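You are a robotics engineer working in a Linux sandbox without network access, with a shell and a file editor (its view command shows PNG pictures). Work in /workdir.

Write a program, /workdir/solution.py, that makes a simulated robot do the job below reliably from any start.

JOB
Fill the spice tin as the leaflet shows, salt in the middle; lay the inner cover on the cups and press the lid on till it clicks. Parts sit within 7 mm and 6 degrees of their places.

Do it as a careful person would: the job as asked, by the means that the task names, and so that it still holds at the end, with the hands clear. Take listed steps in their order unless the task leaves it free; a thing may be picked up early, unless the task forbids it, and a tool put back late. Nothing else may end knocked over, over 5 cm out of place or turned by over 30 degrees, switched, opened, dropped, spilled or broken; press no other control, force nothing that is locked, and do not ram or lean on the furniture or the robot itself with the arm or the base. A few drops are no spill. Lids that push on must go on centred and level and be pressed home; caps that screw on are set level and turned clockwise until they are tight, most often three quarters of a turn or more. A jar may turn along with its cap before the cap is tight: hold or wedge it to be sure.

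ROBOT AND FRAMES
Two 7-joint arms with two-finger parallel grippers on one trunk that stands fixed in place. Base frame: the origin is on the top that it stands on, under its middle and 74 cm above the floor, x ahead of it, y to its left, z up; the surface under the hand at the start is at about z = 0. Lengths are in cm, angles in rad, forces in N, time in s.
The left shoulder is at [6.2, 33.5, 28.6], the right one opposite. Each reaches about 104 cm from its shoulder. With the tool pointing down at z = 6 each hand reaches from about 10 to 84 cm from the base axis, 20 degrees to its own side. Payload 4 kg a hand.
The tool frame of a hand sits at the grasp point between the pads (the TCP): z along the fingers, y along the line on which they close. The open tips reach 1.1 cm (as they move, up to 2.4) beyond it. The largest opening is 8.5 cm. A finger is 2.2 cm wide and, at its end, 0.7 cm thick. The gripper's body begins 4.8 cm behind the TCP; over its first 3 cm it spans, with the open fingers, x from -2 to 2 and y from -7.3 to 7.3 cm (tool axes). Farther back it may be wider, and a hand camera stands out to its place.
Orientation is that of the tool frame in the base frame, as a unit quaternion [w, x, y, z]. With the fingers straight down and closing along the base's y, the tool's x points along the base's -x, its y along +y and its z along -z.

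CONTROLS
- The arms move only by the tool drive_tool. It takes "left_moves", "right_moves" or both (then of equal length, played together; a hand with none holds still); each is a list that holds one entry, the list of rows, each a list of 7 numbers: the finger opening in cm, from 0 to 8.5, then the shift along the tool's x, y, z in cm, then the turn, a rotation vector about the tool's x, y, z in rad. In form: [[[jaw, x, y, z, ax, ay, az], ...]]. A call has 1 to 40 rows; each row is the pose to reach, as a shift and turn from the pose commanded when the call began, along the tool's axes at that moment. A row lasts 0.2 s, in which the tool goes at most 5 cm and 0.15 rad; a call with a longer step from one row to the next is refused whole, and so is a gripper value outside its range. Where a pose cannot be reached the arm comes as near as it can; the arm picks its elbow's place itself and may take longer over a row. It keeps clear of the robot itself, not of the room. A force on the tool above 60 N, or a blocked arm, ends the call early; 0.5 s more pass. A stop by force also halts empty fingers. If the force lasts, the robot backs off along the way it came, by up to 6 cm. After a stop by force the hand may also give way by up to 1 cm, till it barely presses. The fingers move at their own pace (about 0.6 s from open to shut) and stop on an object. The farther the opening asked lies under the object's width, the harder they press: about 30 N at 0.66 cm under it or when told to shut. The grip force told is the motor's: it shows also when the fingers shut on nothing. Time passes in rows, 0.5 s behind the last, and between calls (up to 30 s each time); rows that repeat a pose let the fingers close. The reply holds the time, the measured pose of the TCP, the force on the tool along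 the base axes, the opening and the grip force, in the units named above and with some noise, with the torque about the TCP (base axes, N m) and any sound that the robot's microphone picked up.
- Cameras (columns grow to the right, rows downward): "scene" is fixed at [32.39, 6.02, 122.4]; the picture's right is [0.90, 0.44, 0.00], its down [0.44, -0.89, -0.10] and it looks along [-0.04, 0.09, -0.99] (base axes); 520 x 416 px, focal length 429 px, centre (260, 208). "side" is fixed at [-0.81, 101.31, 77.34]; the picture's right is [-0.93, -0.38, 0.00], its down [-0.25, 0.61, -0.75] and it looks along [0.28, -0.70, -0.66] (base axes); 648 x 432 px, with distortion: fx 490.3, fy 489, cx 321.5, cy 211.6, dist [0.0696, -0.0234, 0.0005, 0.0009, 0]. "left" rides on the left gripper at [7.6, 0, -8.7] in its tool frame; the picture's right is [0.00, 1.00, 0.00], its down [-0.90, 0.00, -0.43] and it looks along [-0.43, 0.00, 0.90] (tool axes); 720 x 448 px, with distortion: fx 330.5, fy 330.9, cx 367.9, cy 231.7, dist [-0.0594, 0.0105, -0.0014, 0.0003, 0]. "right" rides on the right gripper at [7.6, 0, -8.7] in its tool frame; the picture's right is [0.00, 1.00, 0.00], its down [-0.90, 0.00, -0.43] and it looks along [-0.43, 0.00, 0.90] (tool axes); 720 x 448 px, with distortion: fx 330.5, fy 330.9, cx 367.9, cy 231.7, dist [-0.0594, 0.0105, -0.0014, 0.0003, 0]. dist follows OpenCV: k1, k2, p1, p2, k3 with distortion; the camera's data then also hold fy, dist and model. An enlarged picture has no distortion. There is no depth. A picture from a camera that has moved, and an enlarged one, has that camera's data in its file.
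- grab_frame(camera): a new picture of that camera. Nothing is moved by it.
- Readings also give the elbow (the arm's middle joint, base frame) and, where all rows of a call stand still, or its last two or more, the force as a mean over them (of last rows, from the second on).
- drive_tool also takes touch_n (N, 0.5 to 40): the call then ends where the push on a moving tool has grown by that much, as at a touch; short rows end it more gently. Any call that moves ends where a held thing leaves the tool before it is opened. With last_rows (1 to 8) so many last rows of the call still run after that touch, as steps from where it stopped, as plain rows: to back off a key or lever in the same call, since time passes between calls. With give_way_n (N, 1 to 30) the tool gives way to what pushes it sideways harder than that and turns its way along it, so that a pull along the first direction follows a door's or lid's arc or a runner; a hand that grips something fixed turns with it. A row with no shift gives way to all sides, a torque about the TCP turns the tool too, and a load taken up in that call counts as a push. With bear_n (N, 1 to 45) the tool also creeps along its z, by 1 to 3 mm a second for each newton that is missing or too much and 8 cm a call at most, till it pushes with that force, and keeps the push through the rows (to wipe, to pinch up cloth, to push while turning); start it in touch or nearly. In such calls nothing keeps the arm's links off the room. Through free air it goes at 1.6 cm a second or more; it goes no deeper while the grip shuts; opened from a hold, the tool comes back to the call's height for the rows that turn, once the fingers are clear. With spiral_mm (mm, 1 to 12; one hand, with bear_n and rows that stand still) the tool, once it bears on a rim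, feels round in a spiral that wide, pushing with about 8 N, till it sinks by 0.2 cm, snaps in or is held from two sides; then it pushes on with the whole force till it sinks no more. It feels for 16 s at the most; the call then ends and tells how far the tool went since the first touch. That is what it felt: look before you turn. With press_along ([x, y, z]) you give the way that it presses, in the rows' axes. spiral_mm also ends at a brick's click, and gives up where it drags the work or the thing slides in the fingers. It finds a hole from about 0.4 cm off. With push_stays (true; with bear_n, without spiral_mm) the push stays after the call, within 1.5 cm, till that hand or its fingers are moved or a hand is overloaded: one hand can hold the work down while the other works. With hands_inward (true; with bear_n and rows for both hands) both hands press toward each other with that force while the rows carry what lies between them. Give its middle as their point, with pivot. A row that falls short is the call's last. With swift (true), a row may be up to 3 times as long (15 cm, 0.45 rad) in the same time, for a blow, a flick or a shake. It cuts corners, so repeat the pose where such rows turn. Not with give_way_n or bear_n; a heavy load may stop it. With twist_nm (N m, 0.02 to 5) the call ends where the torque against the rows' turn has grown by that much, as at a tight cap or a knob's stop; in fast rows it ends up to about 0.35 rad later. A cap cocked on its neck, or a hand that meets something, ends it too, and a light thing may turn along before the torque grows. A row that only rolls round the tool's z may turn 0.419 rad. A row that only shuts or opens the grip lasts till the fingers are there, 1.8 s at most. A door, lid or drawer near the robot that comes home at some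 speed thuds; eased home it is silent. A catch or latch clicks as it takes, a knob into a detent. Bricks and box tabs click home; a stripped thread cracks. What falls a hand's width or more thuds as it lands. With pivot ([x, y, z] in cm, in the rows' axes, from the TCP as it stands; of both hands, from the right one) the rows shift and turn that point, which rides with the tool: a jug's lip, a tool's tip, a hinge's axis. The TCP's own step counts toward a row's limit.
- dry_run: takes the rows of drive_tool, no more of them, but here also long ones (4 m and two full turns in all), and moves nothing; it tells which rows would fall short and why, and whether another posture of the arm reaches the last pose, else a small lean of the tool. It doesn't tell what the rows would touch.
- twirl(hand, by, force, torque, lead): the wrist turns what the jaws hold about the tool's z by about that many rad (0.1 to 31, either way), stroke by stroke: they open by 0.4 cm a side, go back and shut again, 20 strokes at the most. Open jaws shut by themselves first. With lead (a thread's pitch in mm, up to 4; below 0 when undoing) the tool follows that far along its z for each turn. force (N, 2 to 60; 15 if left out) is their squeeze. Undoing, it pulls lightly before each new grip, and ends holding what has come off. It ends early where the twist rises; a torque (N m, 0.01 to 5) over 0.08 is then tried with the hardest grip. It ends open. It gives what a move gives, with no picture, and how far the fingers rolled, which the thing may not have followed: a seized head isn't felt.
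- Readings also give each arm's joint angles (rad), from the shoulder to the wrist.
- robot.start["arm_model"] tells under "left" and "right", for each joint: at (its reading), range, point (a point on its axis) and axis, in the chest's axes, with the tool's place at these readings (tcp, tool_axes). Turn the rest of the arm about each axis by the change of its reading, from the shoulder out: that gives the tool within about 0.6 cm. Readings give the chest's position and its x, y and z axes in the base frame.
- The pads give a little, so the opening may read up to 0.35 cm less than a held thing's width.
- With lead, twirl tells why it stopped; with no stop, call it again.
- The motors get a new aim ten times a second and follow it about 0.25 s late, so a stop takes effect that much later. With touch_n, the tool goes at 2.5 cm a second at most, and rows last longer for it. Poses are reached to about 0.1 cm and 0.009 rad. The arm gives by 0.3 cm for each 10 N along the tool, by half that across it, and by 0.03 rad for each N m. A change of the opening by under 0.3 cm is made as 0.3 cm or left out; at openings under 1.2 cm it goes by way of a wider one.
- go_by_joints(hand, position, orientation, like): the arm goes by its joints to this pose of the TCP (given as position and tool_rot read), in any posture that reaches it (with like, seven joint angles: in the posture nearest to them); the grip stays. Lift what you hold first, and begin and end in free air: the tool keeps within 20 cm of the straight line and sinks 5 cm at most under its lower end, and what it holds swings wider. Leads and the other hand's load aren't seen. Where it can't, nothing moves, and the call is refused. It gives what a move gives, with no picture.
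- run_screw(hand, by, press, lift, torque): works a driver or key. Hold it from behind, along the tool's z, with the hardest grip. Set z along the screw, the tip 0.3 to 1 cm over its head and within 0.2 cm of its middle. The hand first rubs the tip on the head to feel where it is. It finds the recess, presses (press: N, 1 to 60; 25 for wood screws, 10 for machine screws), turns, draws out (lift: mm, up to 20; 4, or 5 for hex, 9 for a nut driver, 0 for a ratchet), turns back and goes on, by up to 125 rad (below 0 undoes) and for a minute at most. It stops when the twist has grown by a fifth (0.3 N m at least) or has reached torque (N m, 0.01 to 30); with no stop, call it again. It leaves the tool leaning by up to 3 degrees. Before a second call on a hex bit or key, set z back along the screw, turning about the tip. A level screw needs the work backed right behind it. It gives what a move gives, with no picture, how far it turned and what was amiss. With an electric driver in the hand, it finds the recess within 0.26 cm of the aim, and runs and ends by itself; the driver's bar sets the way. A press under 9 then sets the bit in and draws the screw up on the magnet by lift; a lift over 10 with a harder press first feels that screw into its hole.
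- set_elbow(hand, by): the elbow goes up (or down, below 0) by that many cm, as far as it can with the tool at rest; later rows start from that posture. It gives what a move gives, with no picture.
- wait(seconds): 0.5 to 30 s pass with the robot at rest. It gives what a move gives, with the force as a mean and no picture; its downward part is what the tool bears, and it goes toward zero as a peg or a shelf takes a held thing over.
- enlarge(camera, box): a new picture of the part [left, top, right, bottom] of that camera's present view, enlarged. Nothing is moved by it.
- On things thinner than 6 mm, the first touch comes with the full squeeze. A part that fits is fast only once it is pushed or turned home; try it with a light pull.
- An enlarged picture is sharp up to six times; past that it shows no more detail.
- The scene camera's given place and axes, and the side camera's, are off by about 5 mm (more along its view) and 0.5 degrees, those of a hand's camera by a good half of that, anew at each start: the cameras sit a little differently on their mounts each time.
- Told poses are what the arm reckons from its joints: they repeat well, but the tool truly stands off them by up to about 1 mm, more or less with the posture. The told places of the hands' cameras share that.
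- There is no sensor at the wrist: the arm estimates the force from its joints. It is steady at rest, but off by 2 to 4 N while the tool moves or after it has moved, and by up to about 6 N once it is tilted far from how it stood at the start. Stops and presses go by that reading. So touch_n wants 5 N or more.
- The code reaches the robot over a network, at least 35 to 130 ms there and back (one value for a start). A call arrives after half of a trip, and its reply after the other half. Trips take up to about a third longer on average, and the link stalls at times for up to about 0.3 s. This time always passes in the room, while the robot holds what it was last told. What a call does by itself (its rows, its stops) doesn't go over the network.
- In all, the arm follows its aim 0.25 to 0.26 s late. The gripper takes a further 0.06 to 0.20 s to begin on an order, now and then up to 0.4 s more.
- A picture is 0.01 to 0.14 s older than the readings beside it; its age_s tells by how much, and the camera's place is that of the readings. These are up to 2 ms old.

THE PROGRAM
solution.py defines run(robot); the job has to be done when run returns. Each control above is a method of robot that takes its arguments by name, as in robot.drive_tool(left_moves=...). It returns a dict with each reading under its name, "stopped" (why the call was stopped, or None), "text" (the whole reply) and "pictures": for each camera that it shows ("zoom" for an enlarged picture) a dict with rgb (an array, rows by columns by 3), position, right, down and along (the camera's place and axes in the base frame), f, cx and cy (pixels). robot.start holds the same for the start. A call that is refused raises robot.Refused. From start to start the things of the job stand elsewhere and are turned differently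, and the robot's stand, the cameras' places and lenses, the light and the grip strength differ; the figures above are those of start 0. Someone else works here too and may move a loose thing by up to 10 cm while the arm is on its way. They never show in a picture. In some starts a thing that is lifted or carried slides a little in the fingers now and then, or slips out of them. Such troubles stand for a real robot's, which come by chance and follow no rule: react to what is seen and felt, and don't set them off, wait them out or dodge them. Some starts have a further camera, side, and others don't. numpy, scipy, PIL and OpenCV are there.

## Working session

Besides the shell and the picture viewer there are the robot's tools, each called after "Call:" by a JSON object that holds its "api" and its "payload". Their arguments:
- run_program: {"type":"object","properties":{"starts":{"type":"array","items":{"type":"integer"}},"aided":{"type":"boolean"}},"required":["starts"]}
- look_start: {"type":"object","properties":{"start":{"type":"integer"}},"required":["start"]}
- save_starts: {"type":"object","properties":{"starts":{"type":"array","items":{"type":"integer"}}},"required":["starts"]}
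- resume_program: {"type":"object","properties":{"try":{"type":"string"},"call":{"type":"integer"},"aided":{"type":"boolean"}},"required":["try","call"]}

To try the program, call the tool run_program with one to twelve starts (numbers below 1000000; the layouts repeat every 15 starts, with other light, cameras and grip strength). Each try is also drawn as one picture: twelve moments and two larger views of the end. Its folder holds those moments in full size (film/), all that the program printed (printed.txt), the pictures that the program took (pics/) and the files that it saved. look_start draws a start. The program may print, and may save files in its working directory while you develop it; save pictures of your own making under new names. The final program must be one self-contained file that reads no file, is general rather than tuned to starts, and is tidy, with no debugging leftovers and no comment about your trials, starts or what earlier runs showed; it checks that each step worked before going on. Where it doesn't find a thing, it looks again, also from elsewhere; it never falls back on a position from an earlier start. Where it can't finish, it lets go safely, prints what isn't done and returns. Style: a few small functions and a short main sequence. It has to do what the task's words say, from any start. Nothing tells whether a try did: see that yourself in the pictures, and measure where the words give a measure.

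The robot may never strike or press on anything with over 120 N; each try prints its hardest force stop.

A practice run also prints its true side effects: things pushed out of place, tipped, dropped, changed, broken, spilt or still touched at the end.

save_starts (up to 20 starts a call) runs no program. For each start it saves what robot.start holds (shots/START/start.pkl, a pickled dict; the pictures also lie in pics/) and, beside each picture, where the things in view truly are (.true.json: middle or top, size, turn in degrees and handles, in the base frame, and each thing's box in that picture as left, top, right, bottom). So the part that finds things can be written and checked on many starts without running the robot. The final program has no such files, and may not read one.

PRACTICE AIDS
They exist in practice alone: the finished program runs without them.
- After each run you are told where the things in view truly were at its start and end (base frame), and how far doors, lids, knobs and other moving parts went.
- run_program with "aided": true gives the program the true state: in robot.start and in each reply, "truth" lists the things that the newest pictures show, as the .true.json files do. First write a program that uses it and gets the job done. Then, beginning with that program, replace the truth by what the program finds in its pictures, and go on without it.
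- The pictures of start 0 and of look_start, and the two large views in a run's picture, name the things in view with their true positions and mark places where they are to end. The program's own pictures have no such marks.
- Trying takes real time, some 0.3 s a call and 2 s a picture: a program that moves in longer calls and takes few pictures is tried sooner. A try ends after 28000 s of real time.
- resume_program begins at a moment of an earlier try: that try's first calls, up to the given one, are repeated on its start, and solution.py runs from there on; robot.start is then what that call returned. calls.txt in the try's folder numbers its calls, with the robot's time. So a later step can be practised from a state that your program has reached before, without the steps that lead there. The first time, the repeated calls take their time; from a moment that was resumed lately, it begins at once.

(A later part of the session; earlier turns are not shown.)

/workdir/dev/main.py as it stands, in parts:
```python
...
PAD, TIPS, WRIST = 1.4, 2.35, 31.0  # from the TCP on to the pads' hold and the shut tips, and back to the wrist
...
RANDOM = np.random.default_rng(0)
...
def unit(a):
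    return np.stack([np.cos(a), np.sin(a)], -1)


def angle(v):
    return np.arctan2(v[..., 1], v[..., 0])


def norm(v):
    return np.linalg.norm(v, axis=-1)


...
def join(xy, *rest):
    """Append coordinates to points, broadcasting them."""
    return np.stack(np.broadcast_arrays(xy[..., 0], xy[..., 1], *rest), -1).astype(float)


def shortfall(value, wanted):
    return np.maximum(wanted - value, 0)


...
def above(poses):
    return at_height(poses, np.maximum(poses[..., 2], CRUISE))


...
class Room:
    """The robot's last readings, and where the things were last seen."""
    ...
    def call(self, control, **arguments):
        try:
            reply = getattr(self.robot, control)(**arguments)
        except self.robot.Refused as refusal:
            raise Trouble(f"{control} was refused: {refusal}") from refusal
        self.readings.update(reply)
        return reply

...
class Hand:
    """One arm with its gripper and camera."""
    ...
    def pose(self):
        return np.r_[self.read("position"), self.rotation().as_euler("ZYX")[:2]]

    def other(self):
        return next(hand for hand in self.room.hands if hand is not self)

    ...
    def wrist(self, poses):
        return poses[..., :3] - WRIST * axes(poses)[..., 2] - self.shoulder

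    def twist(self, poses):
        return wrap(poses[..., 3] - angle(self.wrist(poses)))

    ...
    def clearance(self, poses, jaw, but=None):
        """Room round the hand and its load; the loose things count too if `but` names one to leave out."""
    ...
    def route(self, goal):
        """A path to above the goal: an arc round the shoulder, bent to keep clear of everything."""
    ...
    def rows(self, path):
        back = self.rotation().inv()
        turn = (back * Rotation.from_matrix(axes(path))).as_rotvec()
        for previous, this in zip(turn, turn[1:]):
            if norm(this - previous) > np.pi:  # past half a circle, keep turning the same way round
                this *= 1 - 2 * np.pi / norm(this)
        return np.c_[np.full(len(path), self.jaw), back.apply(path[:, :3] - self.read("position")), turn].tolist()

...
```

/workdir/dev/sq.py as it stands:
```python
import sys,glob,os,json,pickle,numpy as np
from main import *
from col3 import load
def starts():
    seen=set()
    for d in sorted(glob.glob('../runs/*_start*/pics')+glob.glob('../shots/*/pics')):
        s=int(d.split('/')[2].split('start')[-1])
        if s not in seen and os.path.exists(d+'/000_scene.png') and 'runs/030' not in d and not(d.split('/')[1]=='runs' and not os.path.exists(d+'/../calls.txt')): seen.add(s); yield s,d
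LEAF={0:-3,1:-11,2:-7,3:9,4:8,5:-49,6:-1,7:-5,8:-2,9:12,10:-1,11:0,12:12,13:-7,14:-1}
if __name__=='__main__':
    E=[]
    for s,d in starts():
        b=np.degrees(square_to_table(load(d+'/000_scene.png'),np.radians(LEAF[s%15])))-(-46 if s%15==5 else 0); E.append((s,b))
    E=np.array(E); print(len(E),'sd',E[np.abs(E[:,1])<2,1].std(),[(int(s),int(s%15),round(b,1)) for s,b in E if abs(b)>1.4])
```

```bash
cd /workdir; for s in 5060 5105 5135; do echo == $s; head -22 runs/050_start$s/log.txt | sed -E 's/would fall short: row [0-9, ]*//; s/w 8.*q \[/q [/' | cut -c1-170 | awk '/pic/{exit} {print}'; done; grep -h DRY runs/050_*/log.txt | sed -E 's/.*DRY ([a-z_<]*).*\(row [0-9]*: ([^;]*);.*/\1 \2/' | sort | uniq -c | sort -rn | head; grep -B4 -A3 "caught" runs/050_start5135/log.txt | cut -c1-200
```

```text
== 5060
   0.0    FIT  ? [51.82 41.29] dr -0.09 q 0.91 moved 0.10 err 
   0.0    FIT  ? [40.84 27.49] dr -0.02 q 1.00 moved 0.23 err 
   0.0    FIT  ? [35.81 20.77] dr -0.01 q 1.00 moved 0.11 err 
   0.0 DRY park<survey right hand (row 7: the arm would meet the robot's body; short by 4.5 cm and 0.087 rad; another posture of the arm reaches the last pose)
   0.0 DRY park<survey right hand (row 7: the arm would meet the robot's body; short by 2.3 cm and 0.035 rad; another posture of the arm reaches the last pose)
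   0.0 DRY park<survey right hand (row 12: the arm would meet the robot's body; short by 6.0 cm and 0.192 rad; another posture of the arm reaches the last pose)
  11.8 #4 park<survey right [45.21  8.28 30.45  3.14  0.  ] q [ 0.8  0.7  0.   0.9 -0.   1.6  2.3] el -0 
  11.8 TROUBLE park<survey the right hand finds no way
  11.8 DRY park<survey right hand (row 7: the arm would meet the robot's body; short by 2.1 cm and 0.052 rad; another posture of the arm reaches the last pose)
  11.8 DRY park<survey right hand (row 7: the arm would meet the robot's body; short by 6.2 cm and 0.14 rad; another posture of the arm reaches the last pose)
  11.8 DRY park<survey right hand (row 8: the arm would meet the robot's body; short by 6.2 cm and 0.175 rad; another posture of the arm reaches the last pose)
  16.5 #8 park<survey right [45.21  8.28 30.45  3.14  0.  ] q [ 0.8  0.7  0.   0.9 -0.   1.6  2.3] el -0 
  16.5 TROUBLE park<survey the right hand finds no way
  16.5 DRY park<survey right hand (row 6: the arm would meet the robot's body; short by 4.8 cm and 0.122 rad; another posture of the arm reaches the last pose)
  16.5 DRY park<survey right hand (row 24: the arm would meet the robot's body; short by 12.1 cm and 0.244 rad; another posture of the arm reaches the last pose)
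  20.9 #11 park<survey right [45.21  8.28 30.45  3.14  0.  ] q [ 0.8  0.7  0.   0.9 -0.   1.6  2.3] el -0 
  20.9 TROUBLE park<survey the right hand finds no way
  20.9 DRY park<survey right hand (row 6: the arm would meet the robot's body; short by 5.3 cm and 0.0 rad; another posture of the arm reaches the last pose)
  20.9 DRY park<survey right hand (row 23: the arm would meet the robot's body; short by 4.1 cm and 0.07 rad; another posture of the arm reaches the last pose)
  20.9 DRY park<survey right hand (row 6: the arm would meet the robot's body; short by 2.2 cm and 0.07 rad; another posture of the arm reaches the last pose)
  25.4 #15 park<survey right [45.21  8.28 30.45  3.14  0.  ] q [ 0.8  0.7  0.   0.9 -0.   1.6  2.3] el -0 
  25.4 TROUBLE park<survey the right hand finds no way
== 5105
   0.0    FIT  ? [52.22 41.97] dr 0.02 q 0.74 moved 0.08 err 
   0.0    FIT  ? [41.07 27.91] dr 0.03 q 1.00 moved 0.10 err 
   0.0    FIT  ? [27.61 29.26] dr 0.02 q 1.00 moved 0.18 err 
   0.0    FIT  ? [35.99 21.08] dr 0.03 q 1.00 moved 0.06 err 
   0.0 DRY park<survey right hand (row 7: the arm would meet the robot's body; short by 3.6 cm and 0.087 rad; another posture of the arm reaches the last pose)
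   0.0 DRY park<survey right hand (row 7: the arm would meet the robot's body; short by 5.9 cm and 0.0 rad; another posture of the arm reaches the last pose)
   0.0 DRY park<survey right hand (row 12: the arm would meet the robot's body; short by 6.9 cm and 0.209 rad; another posture of the arm reaches the last pose)
  12.1 #4 park<survey right [37.62  1.36 30.62  3.14  0.  ] q [0.8 0.4 0.  1.4 0.  1.4 2.3] el -1 
  12.1 TROUBLE park<survey the right hand finds no way
  12.1 DRY park<survey right hand (row 7: the arm would meet the robot's body; short by 5.7 cm and 0.035 rad; another posture of the arm reaches the last pose)
  12.1 DRY park<survey right hand (row 6: the arm would meet the robot's body; short by 5.2 cm and 0.14 rad; another posture of the arm reaches the last pose)
  12.1 DRY park<survey right hand (row 7: the arm would meet the robot's body; short by 5.1 cm and 0.14 rad; another posture of the arm reaches the last pose)
  16.9 #8 park<survey right [37.62  1.36 30.62  3.14  0.  ] q [0.8 0.4 0.  1.4 0.  1.4 2.3] el -1 
  16.9 TROUBLE park<survey the right hand finds no way
  16.9 DRY park<survey right hand (row 6: the arm would meet the robot's body; short by 2.0 cm and 0.052 rad; another posture of the arm reaches the last pose)
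  16.9 DRY park<survey right hand (row 7: the arm would meet the robot's body; short by 2.2 cm and 0.035 rad; another posture of the arm reaches the last pose)
  16.9 DRY park<survey right hand (row 7: the arm would meet the robot's body; short by 4.6 cm and 0.0 rad; another posture of the arm reaches the last pose)
  21.5 #12 park<survey right [37.62  1.36 30.62  3.14  0.  ] q [0.8 0.4 0.  1.4 0.  1.4 2.3] el -1 
  21.5 TROUBLE park<survey the right hand finds no way
  27.7 #14 park<survey right [18.86 -1.74 20.71  1.11  0.  ] q [ 1.4  0.2  0.2  2.  -0.1  1.  -0. ] el 1 
  32.4 #15 park<survey right [ -2.65 -15.32  14.45  -0.59  -0.  ] q [ 2.1  0.   0.   2.5  0.   0.6 -2.6] el -1 
  37.0 #16 park<survey right [-15.79 -14.26  17.66   1.43   0.  ] q [ 2.1  0.2 -0.3  2.2  0.1  0.8 -1.1] el -2 
== 5135
   0.0    FIT  ? [28.01 29.76] dr -0.00 q 1.00 moved 0.39 err 
   0.0    FIT  ? [41.34 28.33] dr 0.00 q 0.99 moved 0.07 err 
   0.0    FIT  ? [52.46 42.09] dr -0.05 q 0.83 moved 0.08 err 
   0.0    FIT  ? [36.31 21.7 ] dr 0.00 q 1.00 moved 0.13 err 
   0.0 DRY park<survey right hand (row 9: the arm would meet the robot's body; short by 3.7 cm and 0.017 rad; another posture of the arm reaches the last pose)
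   0.0 DRY park<survey right hand (row 6: the arm would meet the robot's body; short by 1.0 cm and 0.017 rad; another posture of the arm reaches the last pose)
   0.0 DRY park<survey right hand (row 12: the arm would meet the robot's body; short by 6.7 cm and 0.175 rad; another posture of the arm reaches the last pose)
   0.0 DRY park<survey right hand (row 7: the arm would meet the robot's body; short by 3.5 cm and 0.017 rad; another posture of the arm reaches the last pose)
  11.7 #5 park<survey right [37.53  3.05 28.92  3.14  0.  ] q [ 0.9  0.4  0.   1.4 -0.   1.3  2.3] el -0 
  11.7 TROUBLE park<survey the right hand finds no way
  11.7 DRY park<survey right hand (row 7: the arm would meet the robot's body; short by 5.3 cm and 0.052 rad; another posture of the arm reaches the last pose)
  11.7 DRY park<survey right hand (row 6: the arm would meet the robot's body; short by 7.4 cm and 0.017 rad; another posture of the arm reaches the last pose)
  11.7 DRY park<survey right hand (row 8: the arm would meet the robot's body; short by 5.0 cm and 0.07 rad; another posture of the arm reaches the last pose)
  11.7 DRY park<survey right hand (row 7: the arm would meet the robot's body; short by 4.7 cm and 0.017 rad; another posture of the arm reaches the last pose)
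  16.4 #10 park<survey right [37.53  3.06 28.92  3.14  0.  ] q [ 0.9  0.4  0.   1.4 -0.   1.3  2.3] el -0 
  16.4 TROUBLE park<survey the right hand finds no way
  16.4 DRY park<survey right hand (row 6: the arm would meet the robot's body; short by 2.1 cm and 0.07 rad; another posture of the arm reaches the last pose)
  16.4 DRY park<survey right hand (row 7: the arm would meet the robot's body; short by 3.8 cm and 0.017 rad; another posture of the arm reaches the last pose)
  24.7 #14 park<survey right [24.78  8.18 27.98  0.86  0.  ] q [ 1.4  0.4  0.4  1.5 -0.2  1.3 -0.1] el 4 
  29.9 #15 park<survey right [  3.56 -13.01  14.4    0.01  -0.  ] q [ 2.1  0.   0.5  2.5 -0.   0.6 -1.7] el 0 
  35.1 #16 park<survey right [-12.66 -12.14  20.03   2.3   -0.  ] q [ 2.5  0.1  0.2  2.2 -0.   0.9  0. ] el 0 
     31 park<survey the arm would meet the robot's body
     13 pick_up the arm would meet the robot's body
      2 park<pick_up the arm would meet the robot's body
      2 calibrate<calibrate the arm would meet the robot's body
      1 park<search_at<find the arm would meet the robot's body
      1 inspect the arm would meet the robot's body
 484.3 #268 set_into_tin left [23.7  12.51 11.03 -0.79 -0.  ] w 1.83 gf 36.5 F [ 0.1  2.1 -0.4] q [ 0.9  0.3  0.1  2.3 -0.   0.5 -0. ] el -0 
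 486.4 #269 set_into_tin left [23.63 12.52 10.74 -0.79 -0.  ] w 1.83 gf 36.7 F [-0.2  1.7 -1.1] q [ 0.9  0.3  0.1  2.4 -0.   0.5 -0. ] el -0 
 488.8 #270 set_into_tin left [23.62 12.43  9.83 -0.79 -0.  ] w 1.83 gf 35.9 F [ 0.9  1.7 -1.2] q [ 0.9  0.3  0.1  2.4 -0.1  0.5  0. ] el 0 ['stopped in row 9 (left hand): the force on the tool change
 490.1 #271 set_into_tin left [23.61 12.43  9.78 -0.78  0.  ] w 1.83 gf 36.8 F [ 0.9  2.7 -1.2] q [ 0.9  0.3  0.1  2.4 -0.   0.5 -0. ] el -0 ['stopped in row 4 (left hand): the force on the tool chang
 490.1 TROUBLE set_into_tin the cover caught on its way in
 492.0 #272 set_down<free_hands left [23.6  12.45 14.48 -0.78  0.  ] w 1.83 gf 36.6 F [-0.5  1.9 -0.5] q [ 0.9  0.2  0.1  2.3 -0.   0.7 -0. ] el 0 
 495.0 #274 set_down<free_hands left [38.98 31.03 14.45 -0.   -0.  ] w 1.83 gf 36.0 F [0.4 1.7 0.1] q [ 0.4  0.3  0.4  2.1 -0.2  0.7  0.1] el -3 
 497.2 #275 set_down<free_hands left [39.03 30.97  5.32  0.01  0.  ] w 1.83 gf 36.3 F [-1.6  2.4 -0.1] q [ 0.3  0.5  0.3  2.2 -0.3  0.4  0.3] el -4 
```

```bash
cd /workdir; cat > dev/probe3.py <<'EOF'

import re
def run(robot):
    np.set_printoptions(precision=1, suppress=True, linewidth=200)
    room = Room(robot); h = room.hands[0]
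    print(h.pose(), h.shoulder, h.other().pose(), h.twist(h.pose()))
    goals = [np.array([*(h.shoulder[:2] + o * unit(a)), 20, a, 0]) for a, o in ((2.5, 28), (2.3, 28), (2.5, 36))]
    rec = []
    for k in range(24):
        g = goals[k % 3]; path = h.route(g)
        if path is None: print(k, "none"); continue
        text = room.call("dry_run", right_moves=[h.rows(np.vstack([path, g]))])["text"]
        m = re.search(r"\(row (\d+): ([^;]*); short by ([\d.]+)", text)
        gap, slack = h.clearance(path, h.jaw), h.slack(path)
        i = int(m.group(1)) - 1 if m else int(gap.argmin()); i = min(i, 24)
        w = h.wrist(path)
        print(k, "BAD" if m else "ok ", i, path[i][:4], "az %.2f r %.0f tw %.1f gap %.1f slack %.1f" % (angle(w[i]), norm(w[i, :2]), h.twist(path[i]), gap[i], slack[i]), "min %.1f %.1f" % (gap.min(), slack.min()), "step %.1f" % norm(np.diff(path[:, :3], axis=0)).max(), m.group(3) if m else "")
EOF
cat dev/main.py dev/probe3.py > solution.py
```

```text
(no output)
```

Call:
{"api": "run_program", "payload": {"starts": [5060], "aided": true}}

```text
start 5060: the program ran to its end; ended at 14 s after 22 calls; force stops 0; side effects: none; picture: runs/051_start5060/film.png
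truly, at the start (base frame, cm): spice tin middle [23.7, 12.6, 3.7], turned -137.0 degrees; salt cup middle [18.2, 35.0, 2.3], turned -118.0 degrees; turmeric cup middle [2.3, 15.8, 2.3], turned -112.0 degrees; chilli cup middle [36.0, 21.0, 2.3], turned -130.0 degrees; coriander cup middle [9.6, 5.7, 2.3], turned -157.0 degrees; mustard seed cup middle [41.1, 27.8, 2.3], turned -149.0 degrees; fennel cup middle [27.6, 29.2, 2.3], turned -133.0 degrees; cumin cup middle [-7.1, 9.3, 2.3], turned -126.0 degrees; inner cover middle [52.2, 41.8, 1.0], turned -169.0 degrees; window lid middle [-5.4, -19.2, 1.9], turned -140.0 degrees; leaflet middle [46.1, -0.9, 13.3], turned -139.0 degrees
truly, at the end (base frame, cm): spice tin middle [23.7, 12.6, 3.7], turned -137.0 degrees; salt cup middle [18.2, 35.0, 2.3], turned -118.0 degrees; turmeric cup middle [2.3, 15.8, 2.3], turned -112.0 degrees; chilli cup middle [36.0, 21.0, 2.3], turned -130.0 degrees; coriander cup middle [9.6, 5.7, 2.3], turned -157.0 degrees; mustard seed cup middle [41.1, 27.8, 2.3], turned -149.0 degrees; fennel cup middle [27.6, 29.2, 2.3], turned -133.0 degrees; cumin cup middle [-7.1, 9.3, 2.3], turned -126.0 degrees; inner cover middle [52.2, 41.8, 1.0], turned -169.0 degrees; window lid middle [-5.4, -19.2, 1.9], turned -140.0 degrees; leaflet middle [46.1, -0.9, 13.3], turned -139.0 degrees
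[45.2  8.3 30.4  3.1  0. ] [  6.  -33.   28.6] [45.7 53.4 31.7  3.1 -0. ] 2.3304826772622818
0 BAD 5 [-14.3   6.8  38.8   1.4] az 2.04 r 45 tw -0.6 gap 5.7 slack 1.2 min 5.7 -15.8 step 18.4 1.0
1 BAD 6 [-21.4   5.   29.    2. ] az 2.20 r 47 tw -0.2 gap 12.7 slack 5.0 min 3.8 -15.8 step 17.5 5.7
2 BAD 6 [-22.1   4.1  23.7   2. ] az 2.22 r 47 tw -0.2 gap 13.4 slack 4.8 min 3.9 -15.8 step 18.2 7.2
3 BAD 9 [-17.3   8.2  29.8   0. ] az 2.09 r 47 tw -2.1 gap 6.8 slack 2.5 min 4.0 -15.8 step 9.1 1.9
4 none
5 BAD 6 [-13.7   9.6  24.8   1.2] az 2.01 r 47 tw -0.8 gap 6.5 slack -0.1 min 2.3 -15.8 step 14.4 3.5
6 BAD 6 [-23.7   7.6  37.    2.5] az 2.20 r 50 tw 0.3 gap 17.2 slack 5.0 min 5.3 -15.8 step 17.9 4.8
7 none
8 BAD 6 [-12.    6.1  24.    1.7] az 2.00 r 43 tw -0.3 gap 4.4 slack -0.2 min 2.1 -15.8 step 14.3 1.2
9 BAD 7 [-18.9   6.9  25.9   0.4] az 2.13 r 47 tw -1.7 gap 8.8 slack 3.9 min 1.3 -15.8 step 13.7 5.6
10 BAD 5 [-13.7   5.1  22.7   1.4] az 2.05 r 43 tw -0.7 gap 4.2 slack 1.3 min 4.1 -15.8 step 17.9 6.2
11 BAD 6 [-22.1   3.9  36.9   3. ] az 2.22 r 46 tw 0.7 gap 14.7 slack 4.8 min 5.7 -15.8 step 18.3 6.0
12 BAD 7 [-10.3   6.9  31.1   0.7] az 1.96 r 43 tw -1.2 gap 2.2 slack -1.6 min 1.8 -15.8 step 11.2 1.5
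13 BAD 6 [-13.9   9.7  28.5   1.2] az 2.01 r 47 tw -0.8 gap 6.6 slack 0.0 min 3.2 -15.8 step 14.2 1.2
14 BAD 6 [-19.8   2.   30.5   1.8] az 2.21 r 44 tw -0.4 gap 9.8 slack 4.9 min 5.7 -15.8 step 18.0 7.0
15 BAD 6 [-12.    6.7  19.5   1. ] az 2.00 r 44 tw -1.0 gap 3.2 slack -0.4 min 2.9 -15.8 step 13.9 1.2
16 BAD 5 [-14.8   5.2  30.7   2.6] az 2.07 r 44 tw 0.5 gap 8.0 slack 2.0 min 4.4 -15.8 step 18.1 3.2
17 BAD 6 [-17.9   2.4  35.1   1.3] az 2.16 r 43 tw -0.9 gap 7.7 slack 5.0 min 5.4 -15.8 step 17.7 6.7
18 BAD 7 [-17.5   4.6  30.2   0.1] az 2.13 r 44 tw -2.1 gap 5.0 slack 3.9 min 3.9 -15.8 step 14.0 4.2
19 BAD 6 [-21.6   4.2  34.1   2.7] az 2.21 r 46 tw 0.5 gap 14.3 slack 4.9 min 4.5 -15.8 step 18.2 6.0
20 BAD 11 [-22.5   7.2  42.7   0.6] az 2.19 r 49 tw -1.6 gap 12.8 slack 5.1 min 6.3 -15.8 step 7.0 5.7
21 BAD 6 [-21.6   4.2  27.6   1.9] az 2.21 r 46 tw -0.3 gap 12.6 slack 4.9 min 4.7 -15.8 step 17.8 6.1
22 ok  18 [  3.8 -13.6  14.5   2. ] az 1.68 r 19 tw 0.3 gap 0.5 slack 0.5 min 0.5 -15.8 step 9.3 
23 BAD 6 [-12.6   6.4  23.7   1.2] az 2.01 r 44 tw -0.8 gap 3.7 slack 0.2 min 2.8 -15.8 step 14.6 5.5
```

```bash
cd /workdir/dev; cat > rt.py <<'EOF'
import re,glob,pickle,sys,types,time,numpy as np,main
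from main import *
from sq4 import getpics
from multiprocessing import Pool
cv2.setNumThreads(1)
AM=pickle.load(open('../shots/5015/start.pkl','rb'))
def mkroom(leaf,back):
    room=Room.__new__(Room); room.robot=types.SimpleNamespace(start=AM); room.readings=dict(AM)
    room.hands=[Hand(room,'right'),Hand(room,'left')]; room.leaflet,room.back=leaf,back; room.at={}; return room
def cases():
    L={s%15:l for s,d,l in pickle.load(open('leafs.pkl','rb'))}; C=[]
    for f in glob.glob('../runs/050_*/log.txt')[:4]+glob.glob('../runs/038_*/log.txt'):
        s=int(f.split('start')[1].split('/')[0]); st={c:json.load(open(f[:-7]+f'pics/000_{c}.json')) for c in('left','right')}
        cur={c:np.r_[np.array(st[c]['position'])+[7.6,0,-8.7],np.pi,0] for c in st}; prev=None; rows=[]
        for l in open(f):
            m=re.match(r'\s*[\d.]+ #\d+ (\S+) (left|right) \[([^\]]*)\] w ([\d.]+)',l)
            if m: rows.append((m[1],m[2],np.array(m[3].split(),float),float(m[4])))
            elif ' pic ' in l: rows.append(None)
        for r,n in zip(rows,rows[1:]+[None]):
            if r is None or (n and n[:2]==r[:2] and n[2][2]>14 and r[2][2]>14): continue
            lab,side,p,w=r
            if p[2]>14 and norm(p[:2]-cur[side][:2])>6:
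                load=None if not lab.startswith('set_') or w>7 else 'salt' if w>5 else 'lid' if w>2.4 else 'cover'
                C.append((s%15,L[s%15],side,cur[side].copy(),p,cur['left' if side=='right' else 'right'].copy(),load,w,lab))
            cur[side]=p
    return C
def variant(self,goal,limit,weight,spreads,cap):
    ends = above(np.array([self.pose(), goal]))
    wrists = self.wrist(ends)
    t = np.linspace(0, 1, 25)[:, None]
    arc = np.c_[1 - t, t] @ np.c_[angle(wrists), norm(wrists[:, :2]), ends[:, 2], self.twist(ends), ends[:, 4]]
    bends, best = np.c_[3 * t * (1 - t) ** 2, 3 * t ** 2 * (1 - t)], np.zeros((2, 5))
    for spread in spreads:
        changes = RANDOM.normal(size=(150, 2, 5)) * [0.5, 25, 12, 2, 0]
        tries = best + np.linspace(0, spread, 150)[:, None, None] * changes
        azimuth, out, z, twist, lean = np.moveaxis(arc + bends @ tries, -1, 0)
        wrist = self.shoulder[:2] + out[..., None] * unit(azimuth)
        tcp = wrist - WRIST * np.sin(lean)[..., None] * unit(azimuth + twist)
        paths = above(join(tcp, z, azimuth + twist, lean))
        gap = np.minimum(self.clearance(paths, self.jaw), norm(tcp - self.other().pose()[:2]) - 16)
        slack=self.slack(paths)
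        if cap: slack=slack+shortfall(slack[:,:1],0)*(1-t[:,0])**cap
        risk = shortfall(gap, 5) ** 2 + 30 * shortfall(gap, 1) + 10 * shortfall(slack, 1) ** 2
        steps = norm(np.diff(paths, axis=1) * [1, 1, 2, 5, 0])
        choice = ((steps + weight * shortfall(limit, steps) ** 2).sum(1) + risk.sum(1)).argmin()
        best = tries[choice]
    return paths[choice] if gap[choice].min() > min(0.2, gap[choice, 0] - 0.1) else None
S6=(1,1,0.6,0.4,0.25,0.15); S9=(1,1,1,0.6,0.6,0.4,0.25,0.25,0.15)
V={'old':(7,0,S6,0),'w50':(6,50,S6,0),'w50cap':(6,50,S6,1),'w50cap9':(6,50,S9,1)}
def job(a):
    c,v=a; lay,leaf,side,p0,p1,po,load,w,lab=c
    room=mkroom(leaf,np.radians(-45 if lay==5 else 0)); h=room.hands[side=='left']; h.pose=lambda:p0; h.other().pose=lambda:po; h.load,h.jaw=load,w
    path=variant(h,p1,*V[v])
    if path is None: return [0,np.nan,np.nan,np.nan,np.nan]
    fine=np.stack([np.interp(np.linspace(0,24,193),np.arange(25),x) for x in path.T],1)
    wr=h.wrist(fine); near=np.clip(-wr[:,:2]@h.shoulder[:2]/norm(wr[:,:2])**2,0,1)[:,None]*wr[:,:2]
    return [1,h.clearance(fine,w).min(),min(norm(h.shoulder[:2]+near).min()-8.5,norm(wr).min()-25.3),norm(np.diff(path[:,:3],axis=0)).max(),h.slack(fine)[48:].min()]
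import json
if __name__=='__main__':
    C=cases(); first=[c for c in C if c[0]==5 and c[8]=='park<survey' and c[2]=='right']; five=[c for c in C if c[0]==5][::2]; rest=[c for c in C if c[0]!=5][::5]
    with Pool(2) as P:
        for n,cs in (('first',first*8),('five',five),('rest',rest)):
            for v in (sys.argv[1:] or V):
                R=np.array(P.map(job,[(c,v) for c in cs])); ok=R[:,0]>0
                print(n,v,len(R),'found %.2f good %.2f'%(ok.mean(),np.mean(ok&(R[:,1]>0)&(R[:,2]>-1))),'finegap<0:',(R[:,1]<0).sum(),'min %.1f'%np.nanmin(R[:,1]),'maxstep %.1f'%np.nanmax(R[:,3]),'slack p5 %.1f'%np.nanpercentile(R[:,4],5),flush=True)
EOF
time python3 rt.py 2>&1 | grep -v Warn
```

```text
first old 40 found 0.95 good 0.25 finegap<0: 0 min 0.2 maxstep 19.7 slack p5 -1.6
first w50 40 found 0.80 good 0.35 finegap<0: 0 min 0.2 maxstep 7.2 slack p5 -8.5
first w50cap 40 found 1.00 good 0.00 finegap<0: 0 min 3.7 maxstep 5.9 slack p5 -8.5
first w50cap9 40 found 1.00 good 0.05 finegap<0: 0 min 4.4 maxstep 6.0 slack p5 -8.5
five old 116 found 0.99 good 0.96 finegap<0: 0 min 0.5 maxstep 12.3 slack p5 0.4
five w50 116 found 0.98 good 0.97 finegap<0: 1 min -0.2 maxstep 7.8 slack p5 0.1
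five w50cap 116 found 0.98 good 0.97 finegap<0: 0 min 0.1 maxstep 6.6 slack p5 0.3
five w50cap9 116 found 1.00 good 0.95 finegap<0: 0 min 0.6 maxstep 6.7 slack p5 -0.6
rest old 85 found 1.00 good 1.00 finegap<0: 0 min 2.9 maxstep 4.4 slack p5 1.0
rest w50 85 found 1.00 good 1.00 finegap<0: 0 min 2.9 maxstep 5.2 slack p5 1.0
rest w50cap 85 found 1.00 good 1.00 finegap<0: 0 min 2.9 maxstep 4.6 slack p5 1.0
rest w50cap9 85 found 1.00 good 1.00 finegap<0: 0 min 2.9 maxstep 5.2 slack p5 1.0
real	2m24.558s
user	4m13.319s
sys	0m24.238s
```

```bash
cd /workdir; ls; ls dev | head -100; wc dev/main.py; cat dev/rt.py
```

```text
dev
pics
runs
shots
solution.py
start0
__pycache__
a.txt
am.py
am5015.py
around.py
audit.py
b.txt
cases.pkl
col1.py
col2.py
col3.py
col4.py
col5.py
col6.py
colchk.py
cols.pkl
cols3.pkl
crop.py
det1.py
dets.pkl
drop.py
drop_stop.py
e1.py
e2.py
e3.py
e4.py
e5.py
ed.py
edges.pkl
elb.py
ends.pkl
ends.py
ev1.py
ev2.py
ev3.py
ev6.py
ev7.py
fit1.py
fits.pkl
flat.py
lay.py
leafs.pkl
lg.py
lg.sh
lib.py
lidchk.py
lies.pkl
lies.py
m.py
m1.png
m2.png
main.py
main_fallback.py
main_v1.py
main_v2.py
main_v3.py
main_v4.py
main_v5.py
main_v6.py
main_v7.py
main_v8.py
mapv.py
mchk.py
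mm.py
mont.py
off.py
part1.py
part2.py
plan_all.py
plot.py
polar.py
pose3d.py
pose3e.py
probe1.py
probe2.py
probe3.py
probe5015.py
probe_base.py
proto.py
pv.py
raw.py
res4013.py
res5015.py
rooms.pkl
rt.py
scenes1.png
scenes2.png
seq.py
slips.py
sq.py
sq2.py
sq3.npy
sq3.py
sq4.py
sq5.py
sq6.py
sq7.py
sq8.py
sqv.py
sqv2.py
 1115  6966 54923 dev/main.py
import re,glob,pickle,sys,types,time,numpy as np,main
from main import *
from sq4 import getpics
from multiprocessing import Pool
cv2.setNumThreads(1)
AM=pickle.load(open('../shots/5015/start.pkl','rb'))
def mkroom(leaf,back):
    room=Room.__new__(Room); room.robot=types.SimpleNamespace(start=AM); room.readings=dict(AM)
    room.hands=[Hand(room,'right'),Hand(room,'left')]; room.leaflet,room.back=leaf,back; room.at={}; return room
def cases():
    L={s%15:l for s,d,l in pickle.load(open('leafs.pkl','rb'))}; C=[]
    for f in glob.glob('../runs/050_*/log.txt')[:4]+glob.glob('../runs/038_*/log.txt'):
        s=int(f.split('start')[1].split('/')[0]); st={c:json.load(open(f[:-7]+f'pics/000_{c}.json')) for c in('left','right')}
        cur={c:np.r_[np.array(st[c]['position'])+[7.6,0,-8.7],np.pi,0] for c in st}; prev=None; rows=[]
        for l in open(f):
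            m=re.match(r'\s*[\d.]+ #\d+ (\S+) (left|right) \[([^\]]*)\] w ([\d.]+)',l)
            if m: rows.append((m[1],m[2],np.array(m[3].split(),float),float(m[4])))
            elif ' pic ' in l: rows.append(None)
        for r,n in zip(rows,rows[1:]+[None]):
            if r is None or (n and n[:2]==r[:2] and n[2][2]>14 and r[2][2]>14): continue
            lab,side,p,w=r
            if p[2]>14 and norm(p[:2]-cur[side][:2])>6:
                load=None if not lab.startswith('set_') or w>7 else 'salt' if w>5 else 'lid' if w>2.4 else 'cover'
                C.append((s%15,L[s%15],side,cur[side].copy(),p,cur['left' if side=='right' else 'right'].copy(),load,w,lab))
            cur[side]=p
    return C
def variant(self,goal,limit,weight,spreads,cap):
    ends = above(np.array([self.pose(), goal]))
    wrists = self.wrist(ends)
    t = np.linspace(0, 1, 25)[:, None]
    arc = np.c_[1 - t, t] @ np.c_[angle(wrists), norm(wrists[:, :2]), ends[:, 2], self.twist(ends), ends[:, 4]]
    bends, best = np.c_[3 * t * (1 - t) ** 2, 3 * t ** 2 * (1 - t)], np.zeros((2, 5))
    for spread in spreads:
        changes = RANDOM.normal(size=(150, 2, 5)) * [0.5, 25, 12, 2, 0]
        tries = best + np.linspace(0, spread, 150)[:, None, None] * changes
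        azimuth, out, z, twist, lean = np.moveaxis(arc + bends @ tries, -1, 0)
        wrist = self.shoulder[:2] + out[..., None] * unit(azimuth)
        tcp = wrist - WRIST * np.sin(lean)[..., None] * unit(azimuth + twist)
        paths = above(join(tcp, z, azimuth + twist, lean))
        gap = np.minimum(self.clearance(paths, self.jaw), norm(tcp - self.other().pose()[:2]) - 16)
        slack=self.slack(paths)
        if cap: slack=slack+shortfall(slack[:,:1],0)*(1-t[:,0])**cap
        risk = shortfall(gap, 5) ** 2 + 30 * shortfall(gap, 1) + 10 * shortfall(slack, 1) ** 2
        steps = norm(np.diff(paths, axis=1) * [1, 1, 2, 5, 0])
        choice = ((steps + weight * shortfall(limit, steps) ** 2).sum(1) + risk.sum(1)).argmin()
        best = tries[choice]
    return paths[choice] if gap[choice].min() > min(0.2, gap[choice, 0] - 0.1) else None
S6=(1,1,0.6,0.4,0.25,0.15); S9=(1,1,1,0.6,0.6,0.4,0.25,0.25,0.15)
V={'old':(7,0,S6,0),'w50':(6,50,S6,0),'w50cap':(6,50,S6,1),'w50cap9':(6,50,S9,1)}
def job(a):
    c,v=a; lay,leaf,side,p0,p1,po,load,w,lab=c
    room=mkroom(leaf,np.radians(-45 if lay==5 else 0)); h=room.hands[side=='left']; h.pose=lambda:p0; h.other().pose=lambda:po; h.load,h.jaw=load,w
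    path=variant(h,p1,*V[v])
    if path is None: return [0,np.nan,np.nan,np.nan,np.nan]
    fine=np.stack([np.interp(np.linspace(0,24,193),np.arange(25),x) for x in path.T],1)
    wr=h.wrist(fine); near=np.clip(-wr[:,:2]@h.shoulder[:2]/norm(wr[:,:2])**2,0,1)[:,None]*wr[:,:2]
    return [1,h.clearance(fine,w).min(),min(norm(h.shoulder[:2]+near).min()-8.5,norm(wr).min()-25.3),norm(np.diff(path[:,:3],axis=0)).max(),h.slack(fine)[48:].min()]
import json
if __name__=='__main__':
    C=cases(); first=[c for c in C if c[0]==5 and c[8]=='park<survey' and c[2]=='right']; five=[c for c in C if c[0]==5][::2]; rest=[c for c in C if c[0]!=5][::5]
    with Pool(2) as P:
        for n,cs in (('first',first*8),('five',five),('rest',rest)):
            for v in (sys.argv[1:] or V):
                R=np.array(P.map(job,[(c,v) for c in cs])); ok=R[:,0]>0
                print(n,v,len(R),'found %.2f good %.2f'%(ok.mean(),np.mean(ok&(R[:,1]>0)&(R[:,2]>-1))),'finegap<0:',(R[:,1]<0).sum(),'min %.1f'%np.nanmin(R[:,1]),'maxstep %.1f'%np.nanmax(R[:,3]),'slack p5 %.1f'%np.nanpercentile(R[:,4],5),flush=True)
```

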